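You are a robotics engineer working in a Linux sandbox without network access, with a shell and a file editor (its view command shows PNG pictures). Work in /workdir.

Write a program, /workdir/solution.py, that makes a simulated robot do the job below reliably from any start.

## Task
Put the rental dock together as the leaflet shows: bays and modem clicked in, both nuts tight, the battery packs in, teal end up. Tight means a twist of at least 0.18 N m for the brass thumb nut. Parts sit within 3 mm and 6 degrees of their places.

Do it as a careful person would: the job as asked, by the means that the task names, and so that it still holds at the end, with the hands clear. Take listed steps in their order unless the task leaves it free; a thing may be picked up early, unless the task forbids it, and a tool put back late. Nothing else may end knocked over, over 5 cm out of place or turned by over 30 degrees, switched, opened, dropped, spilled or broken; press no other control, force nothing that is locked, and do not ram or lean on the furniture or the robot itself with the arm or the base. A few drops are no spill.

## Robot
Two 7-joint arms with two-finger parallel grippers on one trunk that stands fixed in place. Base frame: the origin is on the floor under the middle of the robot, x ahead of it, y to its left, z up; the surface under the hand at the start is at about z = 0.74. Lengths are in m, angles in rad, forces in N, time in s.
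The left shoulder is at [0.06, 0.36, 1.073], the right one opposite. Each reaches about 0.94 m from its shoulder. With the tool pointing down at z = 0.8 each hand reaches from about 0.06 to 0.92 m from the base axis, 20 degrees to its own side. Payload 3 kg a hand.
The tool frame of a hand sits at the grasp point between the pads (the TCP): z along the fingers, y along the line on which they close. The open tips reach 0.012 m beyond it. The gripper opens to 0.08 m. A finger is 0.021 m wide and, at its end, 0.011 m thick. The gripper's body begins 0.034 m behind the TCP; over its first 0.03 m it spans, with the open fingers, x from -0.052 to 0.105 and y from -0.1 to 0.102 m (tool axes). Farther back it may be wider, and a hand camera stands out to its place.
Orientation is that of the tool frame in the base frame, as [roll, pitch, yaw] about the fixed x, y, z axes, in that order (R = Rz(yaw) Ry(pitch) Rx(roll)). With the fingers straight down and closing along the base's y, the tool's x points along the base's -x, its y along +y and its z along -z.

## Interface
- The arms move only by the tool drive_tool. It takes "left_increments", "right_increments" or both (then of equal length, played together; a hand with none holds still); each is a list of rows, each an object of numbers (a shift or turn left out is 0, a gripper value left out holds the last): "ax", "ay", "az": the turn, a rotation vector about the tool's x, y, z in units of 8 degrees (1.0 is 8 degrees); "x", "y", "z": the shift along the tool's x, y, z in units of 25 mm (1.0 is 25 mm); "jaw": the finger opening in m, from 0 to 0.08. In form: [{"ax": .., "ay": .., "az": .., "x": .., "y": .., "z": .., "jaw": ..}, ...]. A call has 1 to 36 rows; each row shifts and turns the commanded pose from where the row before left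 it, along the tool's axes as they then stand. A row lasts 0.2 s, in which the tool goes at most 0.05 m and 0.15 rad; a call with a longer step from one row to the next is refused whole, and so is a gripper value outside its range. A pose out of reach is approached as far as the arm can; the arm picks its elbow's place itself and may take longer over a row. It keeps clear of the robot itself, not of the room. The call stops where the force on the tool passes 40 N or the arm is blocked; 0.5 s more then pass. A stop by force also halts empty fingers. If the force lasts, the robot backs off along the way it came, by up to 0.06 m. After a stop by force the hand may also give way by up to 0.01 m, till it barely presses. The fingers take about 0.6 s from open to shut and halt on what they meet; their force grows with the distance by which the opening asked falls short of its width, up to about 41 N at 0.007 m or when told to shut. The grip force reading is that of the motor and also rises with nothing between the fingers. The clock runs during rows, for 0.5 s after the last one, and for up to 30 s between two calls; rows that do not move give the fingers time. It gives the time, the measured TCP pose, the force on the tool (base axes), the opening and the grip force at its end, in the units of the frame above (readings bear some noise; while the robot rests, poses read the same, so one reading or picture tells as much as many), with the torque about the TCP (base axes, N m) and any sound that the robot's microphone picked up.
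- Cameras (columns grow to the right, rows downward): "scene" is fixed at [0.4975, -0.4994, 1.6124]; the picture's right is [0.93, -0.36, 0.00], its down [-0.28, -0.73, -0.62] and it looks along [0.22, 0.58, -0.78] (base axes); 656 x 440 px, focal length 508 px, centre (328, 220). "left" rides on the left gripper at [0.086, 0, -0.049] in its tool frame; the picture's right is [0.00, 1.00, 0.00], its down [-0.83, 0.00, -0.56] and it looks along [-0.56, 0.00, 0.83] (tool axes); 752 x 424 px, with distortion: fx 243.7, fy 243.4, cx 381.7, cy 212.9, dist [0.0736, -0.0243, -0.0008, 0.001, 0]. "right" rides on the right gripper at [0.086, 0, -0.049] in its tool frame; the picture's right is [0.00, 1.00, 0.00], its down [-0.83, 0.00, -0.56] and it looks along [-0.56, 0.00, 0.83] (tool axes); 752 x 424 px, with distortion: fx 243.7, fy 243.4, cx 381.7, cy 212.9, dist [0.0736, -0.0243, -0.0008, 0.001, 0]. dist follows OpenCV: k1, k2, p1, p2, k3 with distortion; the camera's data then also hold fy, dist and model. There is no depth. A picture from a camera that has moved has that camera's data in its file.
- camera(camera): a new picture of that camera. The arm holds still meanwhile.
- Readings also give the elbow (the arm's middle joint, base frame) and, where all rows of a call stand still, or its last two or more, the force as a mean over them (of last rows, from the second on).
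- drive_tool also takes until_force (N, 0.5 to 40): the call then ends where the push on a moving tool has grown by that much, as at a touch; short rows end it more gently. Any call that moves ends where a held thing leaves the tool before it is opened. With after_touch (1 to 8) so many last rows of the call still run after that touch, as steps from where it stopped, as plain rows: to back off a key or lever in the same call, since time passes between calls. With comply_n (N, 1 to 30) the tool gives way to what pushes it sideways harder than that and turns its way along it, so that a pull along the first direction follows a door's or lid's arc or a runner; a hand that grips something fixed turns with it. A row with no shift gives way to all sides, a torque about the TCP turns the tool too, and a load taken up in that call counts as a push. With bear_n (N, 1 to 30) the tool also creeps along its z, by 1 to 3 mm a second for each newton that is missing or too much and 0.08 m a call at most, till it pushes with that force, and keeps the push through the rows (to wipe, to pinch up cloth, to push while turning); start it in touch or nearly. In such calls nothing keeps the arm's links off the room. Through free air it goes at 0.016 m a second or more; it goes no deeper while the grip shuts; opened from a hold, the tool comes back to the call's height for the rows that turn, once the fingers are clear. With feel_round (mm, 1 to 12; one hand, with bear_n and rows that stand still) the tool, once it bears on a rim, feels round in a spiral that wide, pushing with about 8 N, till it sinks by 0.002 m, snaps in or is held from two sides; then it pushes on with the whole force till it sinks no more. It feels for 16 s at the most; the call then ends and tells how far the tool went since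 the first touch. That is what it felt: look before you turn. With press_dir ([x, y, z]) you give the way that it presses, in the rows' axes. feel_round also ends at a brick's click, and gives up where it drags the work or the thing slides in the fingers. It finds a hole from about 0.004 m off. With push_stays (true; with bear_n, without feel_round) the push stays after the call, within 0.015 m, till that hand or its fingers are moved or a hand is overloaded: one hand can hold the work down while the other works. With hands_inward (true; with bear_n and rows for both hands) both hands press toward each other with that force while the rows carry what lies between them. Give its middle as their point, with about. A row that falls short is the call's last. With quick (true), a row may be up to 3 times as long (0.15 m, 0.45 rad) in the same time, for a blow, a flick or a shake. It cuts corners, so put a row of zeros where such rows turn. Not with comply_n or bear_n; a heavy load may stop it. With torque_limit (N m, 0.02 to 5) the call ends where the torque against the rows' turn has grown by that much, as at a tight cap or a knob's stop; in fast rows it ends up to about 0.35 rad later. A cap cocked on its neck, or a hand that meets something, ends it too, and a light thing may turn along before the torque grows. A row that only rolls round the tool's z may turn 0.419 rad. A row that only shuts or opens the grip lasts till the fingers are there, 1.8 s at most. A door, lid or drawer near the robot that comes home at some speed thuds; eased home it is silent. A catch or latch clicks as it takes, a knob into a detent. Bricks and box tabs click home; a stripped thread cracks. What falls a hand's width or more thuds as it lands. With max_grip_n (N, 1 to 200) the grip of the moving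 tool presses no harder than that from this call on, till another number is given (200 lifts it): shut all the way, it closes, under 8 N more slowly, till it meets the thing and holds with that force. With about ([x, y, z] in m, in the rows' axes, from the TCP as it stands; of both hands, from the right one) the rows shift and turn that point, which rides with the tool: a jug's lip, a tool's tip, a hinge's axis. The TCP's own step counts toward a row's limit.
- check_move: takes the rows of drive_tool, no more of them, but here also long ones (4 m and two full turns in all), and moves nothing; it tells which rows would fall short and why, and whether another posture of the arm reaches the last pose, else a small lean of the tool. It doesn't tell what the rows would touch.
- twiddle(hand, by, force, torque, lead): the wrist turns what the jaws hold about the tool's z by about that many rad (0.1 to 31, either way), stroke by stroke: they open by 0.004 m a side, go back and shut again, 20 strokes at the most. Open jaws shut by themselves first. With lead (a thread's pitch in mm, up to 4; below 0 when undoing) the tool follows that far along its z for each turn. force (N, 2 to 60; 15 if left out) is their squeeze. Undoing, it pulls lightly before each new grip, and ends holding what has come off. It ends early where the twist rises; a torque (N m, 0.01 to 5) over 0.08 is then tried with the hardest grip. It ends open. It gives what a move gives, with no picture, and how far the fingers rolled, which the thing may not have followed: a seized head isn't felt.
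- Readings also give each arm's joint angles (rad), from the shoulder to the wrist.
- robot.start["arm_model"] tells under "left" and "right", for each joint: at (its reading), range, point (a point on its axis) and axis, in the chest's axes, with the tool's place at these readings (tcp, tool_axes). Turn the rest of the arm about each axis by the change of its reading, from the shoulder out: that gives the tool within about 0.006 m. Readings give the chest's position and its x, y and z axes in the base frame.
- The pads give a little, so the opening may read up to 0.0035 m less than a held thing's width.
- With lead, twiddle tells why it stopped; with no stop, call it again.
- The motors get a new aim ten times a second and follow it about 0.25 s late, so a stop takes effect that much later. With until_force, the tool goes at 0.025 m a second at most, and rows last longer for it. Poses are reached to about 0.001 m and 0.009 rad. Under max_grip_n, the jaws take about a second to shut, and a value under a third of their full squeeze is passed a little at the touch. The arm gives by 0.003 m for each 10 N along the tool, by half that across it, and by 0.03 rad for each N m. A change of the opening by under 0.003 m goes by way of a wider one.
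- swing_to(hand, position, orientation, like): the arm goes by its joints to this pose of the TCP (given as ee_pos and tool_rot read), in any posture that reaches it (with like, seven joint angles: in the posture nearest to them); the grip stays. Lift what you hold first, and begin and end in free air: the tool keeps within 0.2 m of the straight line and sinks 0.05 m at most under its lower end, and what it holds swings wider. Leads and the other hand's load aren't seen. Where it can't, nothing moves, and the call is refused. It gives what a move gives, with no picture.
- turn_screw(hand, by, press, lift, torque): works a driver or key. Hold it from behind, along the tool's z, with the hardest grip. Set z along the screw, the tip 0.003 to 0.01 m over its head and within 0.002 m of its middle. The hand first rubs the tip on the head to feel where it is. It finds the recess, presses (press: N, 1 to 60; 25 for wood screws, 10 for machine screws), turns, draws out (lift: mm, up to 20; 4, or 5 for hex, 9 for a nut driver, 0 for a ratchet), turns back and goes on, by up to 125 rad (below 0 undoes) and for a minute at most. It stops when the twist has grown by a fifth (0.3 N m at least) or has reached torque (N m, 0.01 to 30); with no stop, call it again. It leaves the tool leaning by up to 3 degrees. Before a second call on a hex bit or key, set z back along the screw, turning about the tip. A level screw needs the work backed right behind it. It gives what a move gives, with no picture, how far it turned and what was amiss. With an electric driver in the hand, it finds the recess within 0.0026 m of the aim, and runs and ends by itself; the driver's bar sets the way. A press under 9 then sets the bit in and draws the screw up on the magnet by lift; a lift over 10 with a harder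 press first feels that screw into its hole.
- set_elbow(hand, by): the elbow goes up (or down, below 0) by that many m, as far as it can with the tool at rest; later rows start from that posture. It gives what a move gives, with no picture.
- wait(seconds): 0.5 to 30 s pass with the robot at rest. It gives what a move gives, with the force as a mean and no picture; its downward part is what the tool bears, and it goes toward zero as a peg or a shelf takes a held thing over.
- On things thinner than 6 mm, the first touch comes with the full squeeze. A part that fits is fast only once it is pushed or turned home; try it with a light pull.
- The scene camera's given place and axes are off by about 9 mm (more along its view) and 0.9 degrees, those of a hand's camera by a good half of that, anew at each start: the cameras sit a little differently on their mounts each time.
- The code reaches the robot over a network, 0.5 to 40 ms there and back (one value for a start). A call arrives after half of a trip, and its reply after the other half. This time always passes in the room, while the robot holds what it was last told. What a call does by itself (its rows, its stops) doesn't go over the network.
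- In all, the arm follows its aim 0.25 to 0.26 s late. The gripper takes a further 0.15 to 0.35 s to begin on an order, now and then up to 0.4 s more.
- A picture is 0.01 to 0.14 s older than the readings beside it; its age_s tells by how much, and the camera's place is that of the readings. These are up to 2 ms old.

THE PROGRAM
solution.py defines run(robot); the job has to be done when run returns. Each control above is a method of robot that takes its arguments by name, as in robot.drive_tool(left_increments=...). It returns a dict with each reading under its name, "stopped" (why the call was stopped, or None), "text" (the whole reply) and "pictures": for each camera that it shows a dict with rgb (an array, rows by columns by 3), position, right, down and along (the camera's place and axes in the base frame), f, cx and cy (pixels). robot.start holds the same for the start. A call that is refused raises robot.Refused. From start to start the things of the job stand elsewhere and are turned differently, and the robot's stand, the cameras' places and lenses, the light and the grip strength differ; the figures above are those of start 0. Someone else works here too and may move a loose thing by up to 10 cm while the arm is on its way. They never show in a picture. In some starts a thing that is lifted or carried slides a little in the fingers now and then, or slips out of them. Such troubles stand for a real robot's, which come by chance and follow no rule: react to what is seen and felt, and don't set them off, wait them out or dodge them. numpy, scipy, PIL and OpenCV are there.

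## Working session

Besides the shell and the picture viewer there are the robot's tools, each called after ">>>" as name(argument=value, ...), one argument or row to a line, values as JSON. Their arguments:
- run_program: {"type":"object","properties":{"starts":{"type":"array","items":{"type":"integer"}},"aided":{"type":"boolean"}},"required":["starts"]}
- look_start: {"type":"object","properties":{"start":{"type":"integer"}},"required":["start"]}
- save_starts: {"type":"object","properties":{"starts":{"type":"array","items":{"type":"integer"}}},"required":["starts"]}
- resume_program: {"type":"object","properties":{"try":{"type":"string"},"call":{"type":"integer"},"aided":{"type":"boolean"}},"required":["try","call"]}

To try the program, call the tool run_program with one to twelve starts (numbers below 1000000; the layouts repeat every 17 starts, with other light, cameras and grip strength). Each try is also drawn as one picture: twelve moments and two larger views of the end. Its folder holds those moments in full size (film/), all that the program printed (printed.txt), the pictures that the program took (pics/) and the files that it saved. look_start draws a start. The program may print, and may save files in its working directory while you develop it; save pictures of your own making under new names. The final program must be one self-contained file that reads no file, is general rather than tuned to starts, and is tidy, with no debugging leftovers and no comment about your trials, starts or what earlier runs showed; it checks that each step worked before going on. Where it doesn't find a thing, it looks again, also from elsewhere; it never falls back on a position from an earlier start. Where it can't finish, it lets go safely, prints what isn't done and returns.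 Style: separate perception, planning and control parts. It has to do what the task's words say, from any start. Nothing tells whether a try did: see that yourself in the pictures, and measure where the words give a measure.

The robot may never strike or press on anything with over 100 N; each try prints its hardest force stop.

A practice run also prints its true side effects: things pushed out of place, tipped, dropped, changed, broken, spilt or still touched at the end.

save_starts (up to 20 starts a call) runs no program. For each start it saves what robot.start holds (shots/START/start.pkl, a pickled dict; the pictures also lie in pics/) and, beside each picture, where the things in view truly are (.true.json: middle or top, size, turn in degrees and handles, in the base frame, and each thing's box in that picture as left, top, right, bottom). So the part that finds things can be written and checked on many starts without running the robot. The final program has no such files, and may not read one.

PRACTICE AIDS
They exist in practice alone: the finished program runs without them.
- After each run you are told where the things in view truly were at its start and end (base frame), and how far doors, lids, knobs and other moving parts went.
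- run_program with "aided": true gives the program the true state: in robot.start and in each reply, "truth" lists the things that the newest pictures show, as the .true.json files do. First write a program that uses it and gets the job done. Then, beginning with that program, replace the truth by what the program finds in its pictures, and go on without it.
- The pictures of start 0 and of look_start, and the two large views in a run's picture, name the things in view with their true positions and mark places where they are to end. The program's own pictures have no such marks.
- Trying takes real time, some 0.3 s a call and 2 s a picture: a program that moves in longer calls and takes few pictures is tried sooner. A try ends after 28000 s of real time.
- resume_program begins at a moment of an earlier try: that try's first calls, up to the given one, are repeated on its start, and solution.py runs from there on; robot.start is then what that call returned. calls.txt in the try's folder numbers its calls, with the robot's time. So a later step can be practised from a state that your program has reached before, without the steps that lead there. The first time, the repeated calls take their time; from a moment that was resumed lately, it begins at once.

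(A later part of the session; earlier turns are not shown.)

View /workdir/runs/039_start95/film.png

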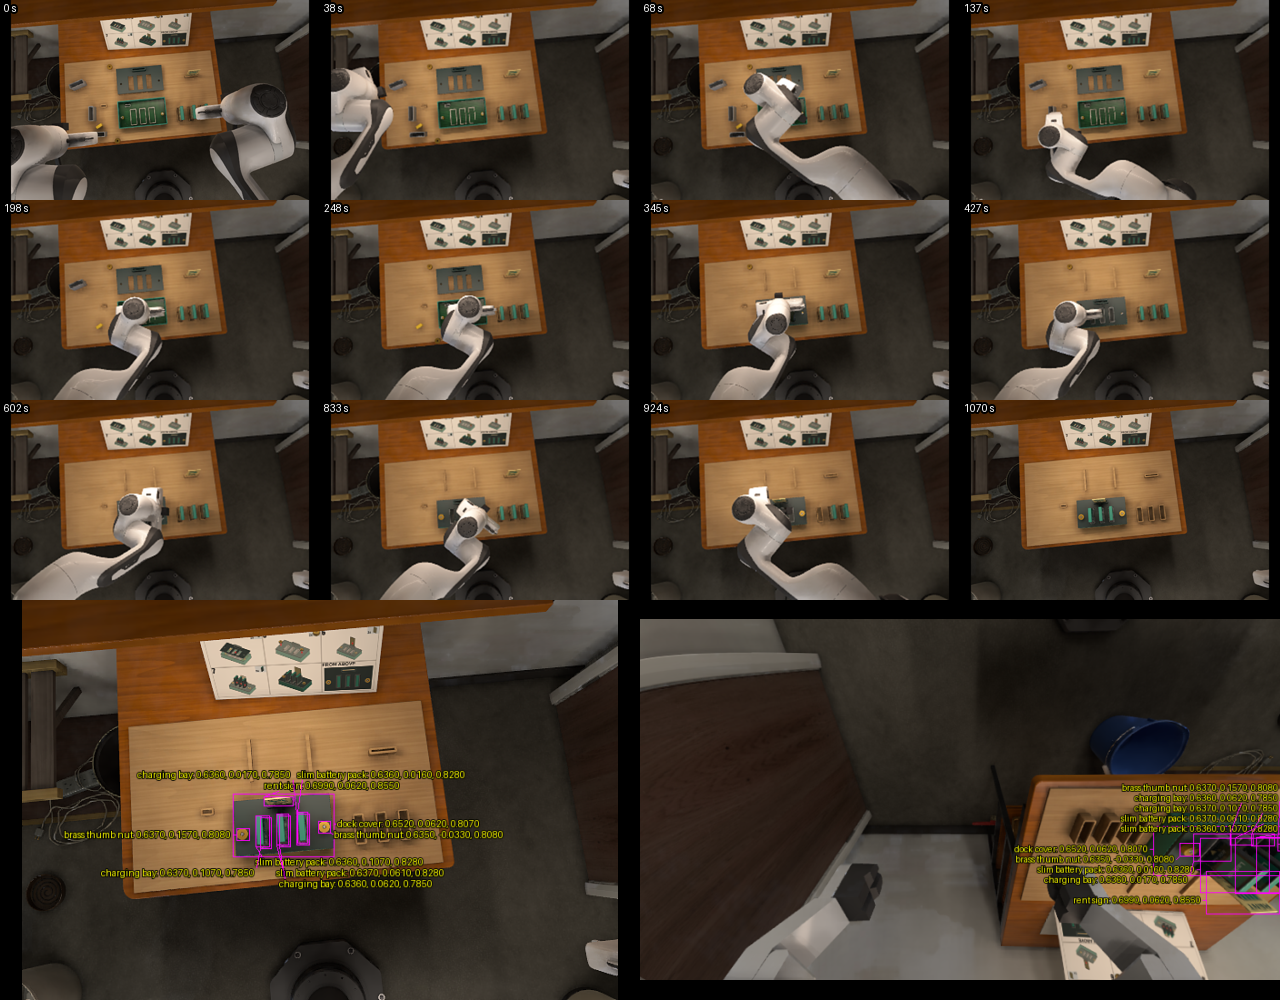

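```bash
cd /workdir && cat src/00_geometry.py src/10_kit.py
```

```text
"""Puts the power bank rental dock together.

The file has five parts: geometry, the kit's drawings, perception, planning and control.
The job itself, which ties them together, stands at the end.
"""
from collections import namedtuple
from contextlib import contextmanager
from functools import lru_cache
from itertools import groupby, product

import cv2
import numpy as np
from scipy.ndimage import gaussian_filter
from scipy.spatial.transform import Rotation

# ======================================================================================
# Geometry: poses are 4 x 4 matrices, lengths are in metres, angles in radians.
# ======================================================================================

MM = 0.001
X, Y, Z = np.eye(3)


def shift(vector):
    pose = np.eye(4)
    pose[:3, 3] = vector
    return pose


def turn(rotation_vector):
    pose = np.eye(4)
    pose[:3, :3] = cv2.Rodrigues(np.asarray(rotation_vector, float))[0]
    return pose


def inverse(pose):
    result = np.eye(4)
    result[:3, :3] = pose[:3, :3].T
    result[:3, 3] = -pose[:3, 3] @ pose[:3, :3]
    return result


def apply(pose, points):
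    return np.asarray(points) @ pose[:3, :3].T + pose[:3, 3]


def nudge(step):
    """The pose of a small step given as shift and rotation vector."""
    return shift(step[:3]) @ turn(step[3:])


def raised(pose, height):
    return shift(Z * height) @ pose


def rotation_between(first, second):
    """Rotation vector, in the first pose's axes, that turns it into the second."""
    return Rotation.from_matrix(first[:3, :3].T @ second[:3, :3]).as_rotvec()


def unit(vectors):
    return vectors / np.sqrt(dot(vectors, vectors) + 1e-24)[..., None]


def dot(first, second):
    return np.einsum("...i,...i->...", first, second)


def wrap(angle, period=2 * np.pi):
    return (angle + period / 2) % period - period / 2


def summit(points, depth):
    """The middle of the points that lie within a depth of the highest one, at that one's height."""
    top = points[:, 2].max()
    return np.r_[points[points[:, 2] > top - depth, :2].mean(0), top]


def heading(pose):
    return np.arctan2(pose[1, 0], pose[0, 0])


def tilt(pose):
    return np.arccos(np.clip(pose[2, 2], -1, 1))


# ======================================================================================
# The kit's drawings, in millimetres. A shape's origin is the middle of its underside and
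# its axes are those of the finished dock: x to the back, y to the left, z up.
# ======================================================================================

COLOURS = {
    "room": (75, 70, 64), "wood": (178, 134, 88), "table": (135, 77, 36),
    "teal": (48, 122, 103), "circuit": (43, 78, 47), "steel": (150, 146, 138),
    "grey": (140, 133, 128), "yellow": (230, 180, 52), "brass": (148, 109, 38), "knurl": (157, 118, 41),
    "green": (52, 66, 62), "black": (30, 29, 27), "card": (228, 192, 121),
    "shade": (40, 39, 38), "bore": (85, 58, 20), "plug": (100, 85, 70), "hand": (1, 1, 1),
}
MATERIALS = list(COLOURS)
SHEEN = {"black": 0.02, "teal": 0.04, "brass": 0.03, "knurl": 0.025, "steel": 0.1, "circuit": 0.04, "plug": 0.1,
         "shade": 0.015, "yellow": 0.04, "green": 0.01, "bore": 0.03}

Solid = namedtuple("Solid", "material low high round")
Edges = namedtuple("Edges", "point along first second radius solid")


def box(material, middle, size, bottom, top, round_=False):
    middle, half = np.array(middle, float), np.array(size, float) / 2
    return [Solid(MATERIALS.index(material), np.r_[middle - half, bottom] * MM,
                  np.r_[middle + half, top] * MM, round_)]


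def cylinder(material, middle, diameter, bottom, top):
    return box(material, middle, (diameter, diameter), bottom, top, True)


def tube(material, middle, size, wall, bottom, top):
    (x, y), (length, width) = middle, size
    return [solid for side in (-0.5, 0.5) for solid in
            box(material, (x + side * (length - wall), y), (wall, width), bottom, top)
            + box(material, (x, y + side * (width - wall)), (length, wall), bottom, top)]


def box_edges(solid, spacing, radii):
    """Points along a box's rounded edges, each with the normals of its two faces. Print has sharp edges."""
    middle, half = (solid.low + solid.high) / 2, (solid.high - solid.low) / 2
    axes, radii = np.eye(3), radii * (half[1] > 0.2 * MM)
    for a, sign_b, sign_c in product(range(3), (-1, 1), (-1, 1)):
        span, radius = half[a] - 2.5 * MM, radii[a]
        first, second = sign_b * axes[a - 1], sign_c * axes[a - 2]
        if span > 0.6 * MM:
            for place in np.linspace(-span, span, 2 + int(2 * span / spacing)):
                yield (middle + (first + second) * (half - radius) + place * axes[a],
                       axes[a], first, second, radius)


def cylinder_edges(solid, spacing, radii):
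    """Points on a cylinder's rims, and on its axis for the outline of its side."""
    middle, half = (solid.low + solid.high) / 2, (solid.high - solid.low) / 2
    for angle in np.linspace(0, 2 * np.pi, max(10, int(7 * half[0] / spacing)), endpoint=False):
        out = np.array([np.cos(angle), np.sin(angle), 0])
        for face in (Z, -Z):
            yield middle + (out + face) * (half - radii[0]), np.cross(Z, out), out, face, radii[0]
    span = half[2] - 2.5 * MM
    if span > 0.6 * MM:
        for place, along in product(np.linspace(-span, span, 2 + int(2 * span / spacing)), (Z, -Z)):
            yield middle + place * Z, along, 0 * Z, 0 * Z, half[0]


class Shape:
    """A union of boxes and upright cylinders, with sample points along its edges.

    rounding is the radius of the edges, or three of them for those along x, y and z."""

    def __init__(self, solids, spacing=3.0, rounding=0.3):
        self.materials, self.lows, self.highs, self.rounds = map(np.array, zip(*solids))
        self.low, self.high = self.lows.min(0), self.highs.max(0)
        self.middle, self.size = (self.low + self.high) / 2, self.high - self.low
        samples = [(*edge, index) for index, solid in enumerate(solids) for edge in
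                   (cylinder_edges if solid.round else box_edges)(solid, spacing * MM, np.ones(3) * rounding * MM)]
        self.edges = edges = Edges(*map(np.array, zip(*samples)))
        self.corners = edges.point + edges.radius[:, None] * (edges.first + edges.second)


def surface(shape, spacing):
    """Points all over the faces of a shape's solids."""
    points = []
    for low, high, round_ in zip(shape.lows, shape.highs, shape.rounds):
        grid = np.array(list(product(*(np.linspace(a, b, 2 + int((b - a) / spacing)) for a, b in zip(low, high)))))
        grid = grid[((grid == low) | (grid == high)).any(1)]
        if round_:
            outward = (grid - (low + high) / 2) * (1, 1, 0)
            grid += unit(outward) * abs(outward).max(1, keepdims=True) - outward
        points.extend(grid)
    return np.array(points)


class Part(Shape):
    """A part of the kit. Its hull, of one colour class, is what the search looks for;
    half_turn says that it is the same when turned by 180 degrees about its z."""

    def __init__(self, name, solids, hull, spacing, rounding, half_turn=True):
        super().__init__(solids, spacing, rounding)
        self.name, self.half_turn = name, half_turn
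        self.skin = surface(self, 1.5 * spacing * MM)
        self.hull = Shape(hull, max(hull[0].high - hull[0].low) / MM / 4, 0)
        self.round = hull[0].round


class Thing:
    """A shape at a pose in the robot's base frame."""

    def __init__(self, shape, pose):
        self.shape, self.pose = shape, pose

    @property
    def middle(self):
        return apply(self.pose, self.shape.middle)

    @property
    def points(self):
        return apply(self.pose, self.shape.corners)

    @property
    def bottom(self):
        return self.points[:, 2].min()


def at(place, height=0):
    return shift(np.r_[place, height] * MM)


ORIGIN = (0, 0)
BAY_PLACES = [(-15, 45), (-15, 0), (-15, -45)]
STUD_PLACES = [(-15, 95), (-15, -95)]
MODEM_PLACE, SIGN_PLACE = (44, 70), (48.1, 0)
FLOOR, RIM, SOCKET_TOP, MODEM_SOCKET_TOP, STUD_TOP = 12, 46, 23, 20.5, 71
PLATE, HOLDER_TOP, BAY_FLOOR = 6, 26, 8

CASE = Part(
    "case",
    tube("teal", ORIGIN, (130, 230.1), 3.6, 0, RIM) + box("circuit", ORIGIN, (122, 221.7), 1, FLOOR)
    + [wall for place in BAY_PLACES for wall in tube("steel", place, (77.2, 30.5), 2.5, FLOOR, SOCKET_TOP)]
    + tube("steel", MODEM_PLACE, (12.7, 26.5), 1.8, FLOOR, MODEM_SOCKET_TOP)
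    + [solid for place in STUD_PLACES for solid in
       cylinder("brass", place, 13.7, FLOOR, RIM - 0.4) + cylinder("steel", place, 7.5, RIM - 0.4, STUD_TOP - 1.3)],
    box("teal", ORIGIN, (130, 230), 0, RIM), 5, (0, 0, 3.2), half_turn=False)
COVER = Part(
    "cover",
    box("green", (-58.2, 0), (13.8, 230.5), 0, PLATE) + box("green", (43.2, 0), (43.8, 230.5), 0, PLATE)
    + [solid for side in (-1, 1) for solid in
       box("green", (0, side * 22.5), (130.2, 19.3), 0, PLATE)
       + box("green", (0, side * 86.55), (130.2, 57.4), 0, PLATE)]
    + [hole for place in STUD_PLACES for hole in cylinder("black", place, 9.9, PLATE - 1, PLATE + 0.05)]
    + tube("green", SIGN_PLACE, (18, 71), 5, PLATE, HOLDER_TOP)
    + box("black", SIGN_PLACE, (8, 61), PLATE, PLATE + 1),
    box("green", ORIGIN, (130, 230), 0, PLATE), 5, 0.3, half_turn=False)
BAY = Part("bay", tube("grey", ORIGIN, (70.2, 23.3), 1.65, 0, 50) + box("grey", ORIGIN, (68, 21), 0, 2)
           + box("shade", ORIGIN, (64, 16.3), 47.2, 47.3), box("grey", ORIGIN, (70, 23), 0, 50), 2.5, (0.1, 0.1, 2.6))
MODEM = Part("modem", box("yellow", ORIGIN, (14, 30), 10, 31) + box("plug", ORIGIN, (6, 20.3), 0, 10),
             box("yellow", ORIGIN, (14, 30), 10, 31), 1.5, 1.3)
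NUT = Part("nut", cylinder("knurl", ORIGIN, 26.2, 5, 16) + cylinder("brass", ORIGIN, 26.1, 4.95, 16.05)
           + cylinder("brass", ORIGIN, 16.3, 0, 5) + cylinder("bore", ORIGIN, 8.5, -0.05, 16.1),
           cylinder("brass", ORIGIN, 26, 5, 16), 1.5, 0.15)
SIGN_PRINT = [("teal", y, 6.6, 70.7, 83.2) for y in (-14.35, -6.15, 2.05, 10.25)] + [
    ("green", -19.9, 2.5, 93.2, 104.4), ("green", 16.9, 2.4, 93.2, 102.4), ("green", 16.9, 9.9, 102.4, 104.4)]
SIGN = Part("sign", box("card", ORIGIN, (3.1, 56), 0, 110)
            + [mark for face, (ink, y, width, bottom, top) in product((-1, 1), SIGN_PRINT)
               for mark in box(ink, (face, face * y), (1.2, width), bottom, top)],
            box("card", ORIGIN, (3.1, 56), 0, 110), 3, 0.1)
PACK = Part("pack", box("black", ORIGIN, (61.6, 14.9), 0, 119.6) + box("teal", ORIGIN, (61.1, 14.2), 119.6, 120)
            + [label for side in (-1, 1) for label in box("teal", (0, side * 7.45), (52, 0.1), 73, 114.9)],
            box("black", ORIGIN, (62, 15), 0, 120), 3, (0.5, 0.5, 3))
KIT = {CASE: 1, COVER: 1, PACK: 3, SIGN: 1, BAY: 3, MODEM: 1, NUT: 2}

# The work board with its rails and stands, on its table; the origin is the case's place on it.
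BOARD_AREA = np.array([[-125, -380], [295, 380]]) * MM
BOARD = Shape(
    box("wood", (85, 0), (420, 760), -8, 0) + box("table", (250, 0), (780, 818), -30, -8)
    + box("wood", (170, 75), (120, 10), 0, 10) + box("wood", (170, -75), (120, 10), 0, 10)
    + tube("wood", (55, 190), (18, 32), 4, 0, 8) + tube("wood", (165, -260), (15, 67), 5, 0, 25)
    + [wall for y in (-180, -235, -290) for wall in tube("wood", (-25, y), (74, 27), 3.5, 0, 28)], 8)
UPRIGHT, ON_BACK, ON_SIDE = np.eye(4), turn(Y * np.pi / 2), turn(X * np.pi / 2)
# How a part may be put down; from the leaning stances it drops onto its broad side by itself.
STANCES = {BAY: [UPRIGHT, ON_SIDE, turn(X * 1.9)], COVER: [UPRIGHT], SIGN: [ON_BACK], PACK: [ON_SIDE],
           MODEM: [UPRIGHT, ON_BACK, turn(Y * 2.0), turn(X * 0.45) @ ON_BACK], NUT: [UPRIGHT, ON_BACK, turn(Y * 1.8)]}
STANDS = {PACK: [at((-25, y)) for y in (-180, -235, -290)], SIGN: [at((165, -260))]}
LEAFLET = Shape([stair for k in range(10) for stair in box("card", (410 + 11 * k, 0), (200, 800), 0, 30 * k + 30)], 50)
BOARD_LEVEL, BOARD_THICKNESS, RAIL_HEIGHT = 0.748, 8 * MM, 10 * MM

# The leaflet's steps. A part goes to a place in the case, or in the part of the step that
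# is its host. It meets the first rim at the height entry above that place and is past
# all rims below the height inside; push seats it.
Step = namedtuple("Step", "name part host place entry inside push")
STEPS = (
    [Step(f"bay {n}", BAY, None, at(place, FLOOR), (SOCKET_TOP - FLOOR) * MM, 9 * MM, 25)
     for n, place in enumerate(BAY_PLACES, 1)]
    + [Step("modem", MODEM, None, at(MODEM_PLACE, FLOOR), (MODEM_SOCKET_TOP - FLOOR) * MM, 7 * MM, 25),
       Step("cover", COVER, None, at(ORIGIN, RIM), (STUD_TOP - RIM) * MM, 3 * MM, 0)]
    + [Step(f"nut {n}", NUT, None, at(place, RIM + PLATE), (STUD_TOP - RIM - PLATE) * MM, 11 * MM, 0)
       for n, place in enumerate(STUD_PLACES, 1)]
    + [Step("sign", SIGN, "cover", at(SIGN_PLACE, PLATE), (HOLDER_TOP - PLATE) * MM, 4 * MM, 0)]
    + [Step(f"pack {n}", PACK, f"bay {n}", at(ORIGIN, BAY_FLOOR), (50 - BAY_FLOOR) * MM, 4 * MM, 0) for n in (1, 2, 3)])
# How far off in millimetres, and how aslant, a part may seem to sit and count as in its place.
LEEWAY = {BAY: (7, 0.2), MODEM: (7, 0.2), COVER: (2.4, 0.2), NUT: (3.6, 0.2), SIGN: (3.6, 0.035), PACK: (2.4, 0.2)}
THREAD_LEAD, THREAD_LENGTH = 1.25 * MM / (2 * np.pi), 7.5 * MM

# The gripper in its tool frame: boxes and balls for its body, a finger's thickness from root to tip.
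HAND = Shape(box("hand", ORIGIN, (64, 204), -125, -33) + box("hand", ORIGIN, (92, 50), -125, -44)
             + box("hand", (7, 0), (122, 94), -125, -48)
             + box("hand", (89, 0), (42, 32), -110, -49) + box("hand", ORIGIN, (120, 120), -280, -125), 100)
HAND_BALLS, BALL_RADIUS = np.array([(0, y, -74) for y in (-57, -25, 25, 57)]) * MM, 50 * MM
FINGER_PROFILE = [(27, -40, -13), (24, -13, -9), (19, -9, -4), (15.5, -4, 1), (13.5, 1, 6), (12, 6, 12)]
WIDEST = 0.08


def finger_shape(opening, margin=0):
    """Both fingers, oversize by a margin in millimetres on all but their inner faces."""
    inner = opening / MM / 2
    return Shape([solid for side in (-1, 1) for thickness, back, front in FINGER_PROFILE for solid in
                  box("hand", (0, side * (inner + thickness / 2 + margin)),
                      (21 + 2 * margin, thickness + 2 * margin), back, front + margin)], 100)
```

```bash
cd /workdir && sed -n 1,360p src/20_perception.py
```

```text
# ======================================================================================
# Perception: the drawings are fitted to the hand cameras' pictures.
# ======================================================================================

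OPPONENT = np.array([[0.25, 0.25, 0.25], [0.707, 0, -0.707], [-0.408, 0.816, -0.408]], np.float32)
PALETTE = np.array(list(COLOURS.values()), np.float32)
HAND_MATERIAL = MATERIALS.index("hand")
UNMODELLED = [MATERIALS.index("room"), MATERIALS.index("table")]
GLOSSY = [MATERIALS.index("black"), MATERIALS.index("teal")]
BRASS, GLARE = [MATERIALS.index("brass"), MATERIALS.index("knurl")], 175  # with more green, brass mirrors a lamp
FARTHEST = 0.55  # pictures from farther away than this tell too little


def tone(rgb):
    """Brightness and two colour ratios, all as logarithms."""
    return np.log(np.maximum(rgb, 0) + 6) @ OPPONENT.T


class Camera:
    """A hand's camera; mount is how it sits compared with what the robot reports."""

    def __init__(self):
        self.mount = np.eye(4)
        self.gain = np.ones(3, np.float32)


class View:
    """One picture, balanced on the board's wood, with the fingers that show in it."""

    def __init__(self, picture, camera, fingers):
        self.camera, self.fingers = camera, fingers
        self.reported = shift(picture["position"])
        axes = np.column_stack([picture["right"], picture["down"], picture["along"]])
        self.reported[:3, :3] = Rotation.from_matrix(axes).as_matrix()
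        self.focal = np.array([picture["f"], picture.get("fy", picture["f"])])
        self.centre = np.array([picture["cx"], picture["cy"]]) - 0.5
        self.distortion = np.array(picture.get("dist", np.zeros(5)), float)
        rgb = cv2.GaussianBlur(np.asarray(picture["rgb"], np.float32), (0, 0), 0.6)
        red, green, blue = rgb[::4, ::4].reshape(-1, 3).T
        wood = (red > 60) & (abs(green - 0.76 * red) < 0.1 * red) & (abs(blue - 0.5 * red) < 0.14 * red)
        if wood.sum() > 1500:
            seen = np.array([np.percentile(channel[wood], 70) for channel in (red, green, blue)])
            camera.gain = (COLOURS["wood"] / seen).astype(np.float32)
        self.rgb = rgb * camera.gain

    @property
    def pose(self):
        return self.reported @ self.camera.mount

    def project(self, points):
        """Pixel places of points; those behind the camera land far outside the picture."""
        inward = inverse(self.pose).astype(points.dtype)
        x, y, depth = inward[:3, :3] @ points.reshape(-1, 3).T + inward[:3, 3:]
        x, y = x / np.maximum(depth, 1e-3), y / np.maximum(depth, 1e-3)
        k1, k2, p1, p2 = self.distortion[:4].tolist()
        r2 = np.minimum(x * x + y * y, 3.6)
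        radial = 1 + r2 * (k1 + k2 * r2) + 2 * p1 * y + 2 * p2 * x
        pixels = np.stack([(x * radial + p2 * r2) * self.focal[0] + self.centre[0],
                           (y * radial + p1 * r2) * self.focal[1] + self.centre[1]], -1)
        return pixels.reshape(*points.shape[:-1], 2)

    def rays(self, step):
        """Directions through a grid of pixels."""
        height, width = self.rgb.shape[:2]
        grid = np.stack(np.meshgrid(np.arange(0, width, step), np.arange(0, height, step)), -1) + (step - 1) / 2
        flat = cv2.undistortPoints(((grid - self.centre) / self.focal).reshape(-1, 1, 2), np.eye(3), self.distortion)
        return unit(np.dstack([flat.reshape(grid.shape), np.ones(grid.shape[:2])])) @ self.pose[:3, :3].T

    def colour_at(self, pixels):
        column, row = np.round(pixels).astype(int).T
        return self.rgb[row, column]

    def contains(self, pixels, border=0):
        (height, width), column, row = self.rgb.shape[:2], pixels[..., 0], pixels[..., 1]
        return (column >= border) & (row >= border) & (column < width - border) & (row < height - border)


Hits = namedtuple("Hits", "distance material owner solid normal")


def crossings(lows, highs, rays):
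    """How far from the origin rays enter and leave the slabs of boxes: by axis, box and ray."""
    reciprocal = (1 / rays.T[:, None]).astype(np.float32, order="C")
    a, b = (corners.T[..., None].astype(np.float32) * reciprocal for corners in (lows, highs))
    return np.minimum(a, b), np.maximum(a, b)


def cast(things, origin, directions):
    """What each ray from the origin meets first."""
    count = len(directions)
    hits = Hits(np.full(count, np.inf), np.zeros(count, int), np.full(count, -1), np.full(count, -1),
                np.tile(Z, (count, 1)))
    for owner, thing in enumerate(things):
        shape, rotation = thing.shape, thing.pose[:3, :3]
        start, rays = (origin - thing.pose[:3, 3]) @ rotation, directions @ rotation + 1e-12
        near, far = crossings(shape.low[None] - start, shape.high[None] - start, rays)
        chosen = np.flatnonzero(near.max(0)[0] < np.minimum(far.min(0)[0], hits.distance))
        if not len(chosen):
            continue
        rays = rays[chosen]
        near, far = crossings(shape.lows - start, shape.highs - start, rays)
        offsets = (start - (shape.lows + shape.highs) / 2)[:, :2]
        for k in np.flatnonzero(shape.rounds):
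            square = dot(rays[:, :2], rays[:, :2])
            closest = -rays[:, :2] @ offsets[k] / square
            radius = (shape.highs[k, 0] - shape.lows[k, 0]) / 2
            half = np.sqrt(np.maximum(closest ** 2 - (offsets[k] @ offsets[k] - radius ** 2) / square, 0))
            near[:2, k], far[:2, k] = closest - half, closest + half
        entry = near.max(0)
        entry[(entry >= far.min(0)) | (entry <= 0)] = np.inf
        distance = entry.min(0)
        nearer = np.flatnonzero(distance < hits.distance[chosen])
        chosen, solid, distance, rays = chosen[nearer], entry[:, nearer].argmin(0), distance[nearer], rays[nearer]
        axis = near[:, solid, nearer].argmax(0)
        normal = -np.eye(3)[axis] * np.sign(rays)
        curved = shape.rounds[solid] & (axis < 2)
        normal[curved, :2] = unit(offsets[solid] + rays[:, :2] * distance[:, None])[curved]
        hits.distance[chosen], hits.material[chosen] = distance, shape.materials[solid]
        hits.owner[chosen], hits.solid[chosen] = owner, solid
        hits.normal[chosen] = normal @ rotation.T
    return hits


def mirrors(hits, rays):
    """Where rays graze a glossy face, which then shows the colours of other things."""
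    return np.isin(hits.material, GLOSSY) & (abs(dot(hits.normal, rays)) < 0.3)


def tone_step(inside, outside, rays, backdrop):
    """The change of tone across edges; between materials, brightness counts only if it differs much.

    Where the drawings do not tell what shows outside, the colours of the backdrop stand in."""
    inner, outer = (PALETTE[hits.material] * (0.65 + 0.35 * np.maximum(hits.normal[:, 2:], -0.4))
                    for hits in (inside, outside))
    unknown = np.isin(outside.material, UNMODELLED) | mirrors(outside, rays)
    step = tone(np.where(unknown[:, None], backdrop, outer)) - tone(inner)
    step[:, 0] *= np.where(inside.material == outside.material, 1, np.clip(2.5 * abs(step[:, 0]) - 0.9, 0, 1))
    return step


# An outline's normals are one pixel long, and longer close up, where the drawings' slack shows.
Outline = namedtuple("Outline", "points pixels normals contrast")
SLACK = 0.4 * MM


def edge_aspect(edges, eye):
    """For edges seen from eye: the way across each in the picture, and how many of its faces show."""
    to_eye = unit(eye[..., None, :] - edges.point)
    across = unit(np.cross(edges.along, to_eye))
    across[dot(across, edges.first + edges.second) < 0] *= -1
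    faces = 1 * (dot(edges.first, to_eye) > 0) + (dot(edges.second, to_eye) > 0) + ~edges.first.any(1)
    return across, faces * (abs(dot(edges.along, to_eye)) < 0.97)


def outline(thing, view, others):
    """The points of a thing's edges that should show in a view, with the colour step there."""
    edges, eye = thing.shape.edges, view.pose[:3, 3]
    across, faces = edge_aspect(edges, apply(inverse(thing.pose), eye))
    corner, crease = edges.first + edges.second, faces[:, None] == 2
    points = apply(thing.pose, edges.point + edges.radius[:, None] * np.where(crease, unit(corner), across))
    keep = (faces > 0) & view.contains(view.project(points), 5) & (np.linalg.norm(points - eye, axis=1) < FARTHEST)
    sharp = apply(thing.pose, edges.point + edges.radius[:, None]
                  * np.where(corner.any(1)[:, None], corner, across))[keep]
    points = points[keep]
    across, along = (vectors[keep] @ thing.pose[:3, :3].T for vectors in (across, edges.along))
    distance = np.linalg.norm(sharp - eye, axis=1)
    aside = across * distance[:, None] / view.focal[0]
    scene = [thing, *others, *view.fingers]
    hits = cast(scene, eye, unit(np.vstack([sharp - aside, sharp + aside]) - eye))
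    inside, outside = map(Hits._make, zip(*(np.split(field, 2) for field in hits)))
    pixels = view.project(points)
    normals = unit(view.project(points + 1e-4 * along) - pixels)[:, ::-1] * (1, -1)
    normals[dot(normals, view.project(points + 1e-4 * across) - pixels) < 0] *= -1
    rays = unit(sharp - eye)
    contrast = tone_step(inside, outside, rays, view.colour_at(pixels + 4 * normals))
    contrast[np.isin(inside.material, BRASS) & (view.colour_at(pixels - 2 * normals)[:, 1] > GLARE)] = (-0.4, 0, 0)
    shows = (inside.owner == 0) & (outside.distance > distance - 5 * MM) & (inside.solid == edges.solid[keep])
    shows &= (outside.material != HAND_MATERIAL) & (np.linalg.norm(contrast, axis=1) > 0.08)
    shows &= ~(mirrors(inside, rays) & (thing.shape is PACK))
    normals *= np.hypot(1, SLACK * view.focal[0] / distance[:, None])
    return Outline(points[shows], pixels[shows], normals[shows], contrast[shows])


def find_edges(view, line, reach):
    """How far along its normal each outline point finds its colour step, and whether it does."""
    if not len(line.points):
        return np.zeros(0), np.zeros(0, bool)
    places = np.arange(-reach - 1.5, reach + 1.6, 0.5)
    grid = line.pixels[:, None] + places[:, None] * line.normals[:, None]
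    sideways = line.normals[:, None, ::-1] * (1, -1)
    profile = sum(cv2.remap(view.rgb, (grid + side * sideways).astype(np.float32), None, cv2.INTER_CUBIC)
                  for side in (-1, 0, 1)) / 3
    light, tones, places = abs(profile) ** 1.5 @ OPPONENT.T, tone(profile), places[3:-3]
    strength = np.linalg.norm(light[:, 3:-1] - light[:, 1:-3], axis=2)
    before, here, after = strength[:, :-2], strength[:, 1:-1], strength[:, 2:]
    contrast = line.contrast[:, None]
    evidence = dot(tones[:, 6:] - tones[:, :-6], contrast) / dot(contrast, contrast)
    peaks = (here >= before) & (here > after) & (evidence > 0.2)
    merit = np.where(peaks, np.minimum(evidence, 0.8) * here ** (2 / 3), 0) * np.exp(-(places / reach) ** 2)
    rows, best = np.arange(len(merit)), merit.argmax(1)
    before, here, after = before[rows, best], here[rows, best], after[rows, best]
    return places[best] + 0.25 * (before - after) / np.minimum(before - 2 * here + after, -1e-6), peaks[rows, best]


def outlines(things, view, others):
    """The joint outline of things that may hide each other."""
    lines = [outline(thing, view, [other for other in (*things, *others) if other is not thing]) for thing in things]
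    return Outline(*map(np.concatenate, zip(*lines)))


def agreement(things, views, others):
    """How many points of the things' outline the pictures confirm, and how many they should."""
    confirmed = []
    for view in views:
        offsets, found = find_edges(view, outlines(things, view, others), 2)
        confirmed.extend(found & (abs(offsets) < 1.2))
    return sum(confirmed), len(confirmed)


MOUNT_SPREAD = np.array([8 * MM] * 3 + [0.015] * 3)


def refine(things, views, others, spread, reaches=(4, 2, 2), frame=None, cameras=()):
    """Moves things as one, and the mounts of the cameras named, till their outline lies on the edges.

    spread tells how far they may shift along and turn about the axes of frame."""
    frame = shift(things[0].middle) if frame is None else frame
    within, mounts = [inverse(frame) @ thing.pose for thing in things], [camera.mount for camera in cameras]
    stiffness = np.diag(np.concatenate([spread] + [MOUNT_SPREAD] * len(cameras)) ** -2.0)
    state = np.zeros(len(stiffness))
    for reach in reaches:
        gaps, slopes = [], []
        for view in views:
            line = outlines(things, view, others)
            offsets, found = find_edges(view, line, reach)
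            points, pixels, normals = line.points[found], line.pixels[found], line.normals[found]
            normals /= dot(normals, normals)[:, None]
            gradient = np.stack([dot(view.project(points + 1e-5 * axis) - pixels, normals) / 1e-5
                                 for axis in (X, Y, Z)], -1)
            moved = frame @ shift(state[:3])
            movers = [(moved, 1)] + [(view.pose, -(camera is view.camera)) for camera in cameras]
            slopes.append(np.hstack([sign * part @ pose[:3, :3] for pose, sign in movers
                                     for part in (gradient, np.cross(points - pose[:3, 3], gradient))]))
            gaps.append(offsets[found])
        gaps, slopes = np.concatenate(gaps), np.concatenate(slopes)
        step = np.zeros(len(state))
        for scale in np.geomspace(reach, 0.35 * reach, 8):
            weights = 1 / (1 + ((gaps - slopes @ step) / scale) ** 2) ** 2
            information = slopes.T @ (slopes * weights[:, None]) + stiffness
            step = np.linalg.solve(information, slopes.T @ (weights * gaps) - stiffness @ state)
        state += step
        for thing, pose in zip(things, within):
            thing.pose = frame @ nudge(state[:6]) @ pose
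        for index, (camera, mount) in enumerate(zip(cameras, mounts), 1):
            camera.mount = mount @ nudge(state[6 * index:6 * index + 6])


def nearest_views(views, point, border=0, count=6):
    """The views that show a point from nearest."""
    showing = [view for view in views if view.contains(view.project(point), border)]
    return sorted(showing, key=lambda view: np.linalg.norm(view.pose[:3, 3] - point))[:count]


TONE_LOW, TONE_STEP, TONE_BINS = np.array([1.6, -1.3, -0.4]), np.array([0.15, 0.05, 0.025]), (18, 64, 64)


def colour_bins(rgb):
    return np.ravel_multi_index(np.moveaxis(((tone(rgb) - TONE_LOW) / TONE_STEP).astype(int), -1, 0), TONE_BINS, "clip")


def colour_shares(bins, blur):
    counts = np.bincount(bins, minlength=np.prod(TONE_BINS)).reshape(TONE_BINS).astype(np.float32)
    return gaussian_filter(counts, blur).ravel() / len(bins)


@lru_cache(None)
def usual_colours(material, count=40000):
    """How often a material shows each colour: in light and shade, tinted by the wood, with a sheen of other things."""
    random, light = np.random.default_rng(0), (PALETTE / 255) ** 2.2
    around = light[[MATERIALS.index(name) for name in ("wood", "teal", "steel", "steel")]]
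    around /= around.mean(1, keepdims=True)
    shade = np.exp(random.normal(0.15, 0.3, (count, 1)) - random.exponential(0.9, (count, 1)))
    tint = around[0] ** random.normal(0, 0.1, (count, 1))
    sheen = around[random.integers(4, size=count)] * (random.exponential(1, (count, 1)) ** 2 - 0.15)
    mixed = light[material] * shade * tint + sheen * SHEEN.get(MATERIALS[material], 0.004)
    bins = colour_bins(255 * np.clip(mixed, 0, 1) ** (1 / 2.2))
    return 0.9 * colour_shares(bins, 1) + 0.1 * colour_shares(bins, (2, 4, 4)) + 0.003 / np.prod(TONE_BINS)


Aspects = namedtuple("Aspects", "direction points material area")


@lru_cache(None)
def aspects_of(part, count=500):
    """For directions all round a part: points spread evenly over what shows of it, and its area as seen."""
    aspects, scatter = [], np.arange(4 * count)[:, None] * (0.7548777, 0.5698403) % 1 - 0.5
    for rank in np.arange(400) + 0.5:
        direction = apply(turn(Z * 2.39996 * rank) @ turn(Y * np.arccos(1 - rank / 200)), Z)
        first = unit(np.cross(direction, np.eye(3)[part.size.argmax()] + 1e-3))
        plane = np.array([first, np.cross(direction, first)])
        extent = abs(plane) @ part.size
        eye, rays = part.middle + direction * 10, unit(scatter * extent @ plane - direction * 10)
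        hits = cast([Thing(part, UPRIGHT)], eye, rays)
        chosen = np.resize(np.flatnonzero(hits.owner == 0), count)
        aspects.append((direction, eye + rays[chosen] * hits.distance[chosen, None], hits.material[chosen],
                        extent.prod() * (hits.owner == 0).mean()))
    return Aspects(*(np.array(field, kind) for field, kind in zip(zip(*aspects), (float, np.float32, int, float))))


Backdrop = namedtuple("Backdrop", "colour likelihood depth")


def backdrop(view, things):
    """For a view at half size: each pixel's colour, how well the known things explain it, and how far off they are."""
    rays, size = view.rays(4), (view.rgb.shape[1] // 2, view.rgb.shape[0] // 2)
    hits = cast(things + view.fingers, view.pose[:3, 3], rays.reshape(-1, 3))
    material, depth = (cv2.resize(np.float32(field).reshape(rays.shape[:2]), size, interpolation=cv2.INTER_NEAREST)
                       for field in (hits.material, np.minimum(hits.distance, 2)))
    colour, likelihood = colour_bins(cv2.resize(view.rgb, size, interpolation=cv2.INTER_AREA)), np.zeros_like(depth)
    for kind in np.unique(material).astype(int):
        shares = colour_shares(colour[material == kind], 0.7)
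        if kind not in UNMODELLED + [HAND_MATERIAL]:
            shares = np.sqrt(shares * usual_colours(kind))
        likelihood = np.maximum(likelihood, shares[colour] * cv2.dilate(np.uint8(material == kind), None))
    return Backdrop(colour, likelihood, cv2.erode(depth, None) + 6 * MM)


class Evidence:
    """Scores many poses of a part at once by how much better it explains the pixels than the known things do."""

    def __init__(self, part, backdrops):
        self.part, self.aspects, self.maps = part, aspects_of(part), {}
        self.kinds = np.unique(part.materials)
        self.layers = np.searchsorted(self.kinds, self.aspects.material)
        for view, (colour, likelihood, depth) in backdrops.items():
            own = np.array([usual_colours(kind)[colour] for kind in self.kinds])
            doubt = 0.15 * np.maximum(own.max(0), likelihood)
            self.maps[view] = np.log((own + doubt) / (likelihood + doubt)).astype(np.float32) / 2, depth

    def _read(self, view, points, layers):
        odds, depth = self.maps[view]
        pixels, rays = view.project(points) + 0.5, points - view.pose[:3, 3].astype(np.float32)
        shows = view.contains(pixels)
        cells = ((pixels[..., 1] / 2).astype(int) * depth.shape[1] + (pixels[..., 0] / 2).astype(int)) * shows
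        shows &= dot(rays, rays) < depth.take(cells) ** 2
        return odds.take(cells + layers * depth.size) * shows, shows

    def presence(self, points):
        """How much the views speak for some piece of the part at each point, from -1 to 1."""
        layers = np.arange(len(self.kinds))[:, None]
        readings = [self._read(view, points.reshape(-1, 3).astype(np.float32), layers) for view in self.maps]
        presence = sum(odds.max(0) for odds, _ in readings) / (sum(shows for _, shows in readings) + 0.5)
        return presence.reshape(points.shape[:-1])

    def views_of(self, pose):
        return nearest_views(self.maps, apply(pose, self.part.middle), -0.7 * max(self.part.size) / MM / 2)

    def score(self, poses, views, samples=None):
        """The evidence for each pose, as a share of what a part of average outline in full view could have."""
        total, most = np.zeros(len(poses)), 0.3 / 0.3 ** 2
```

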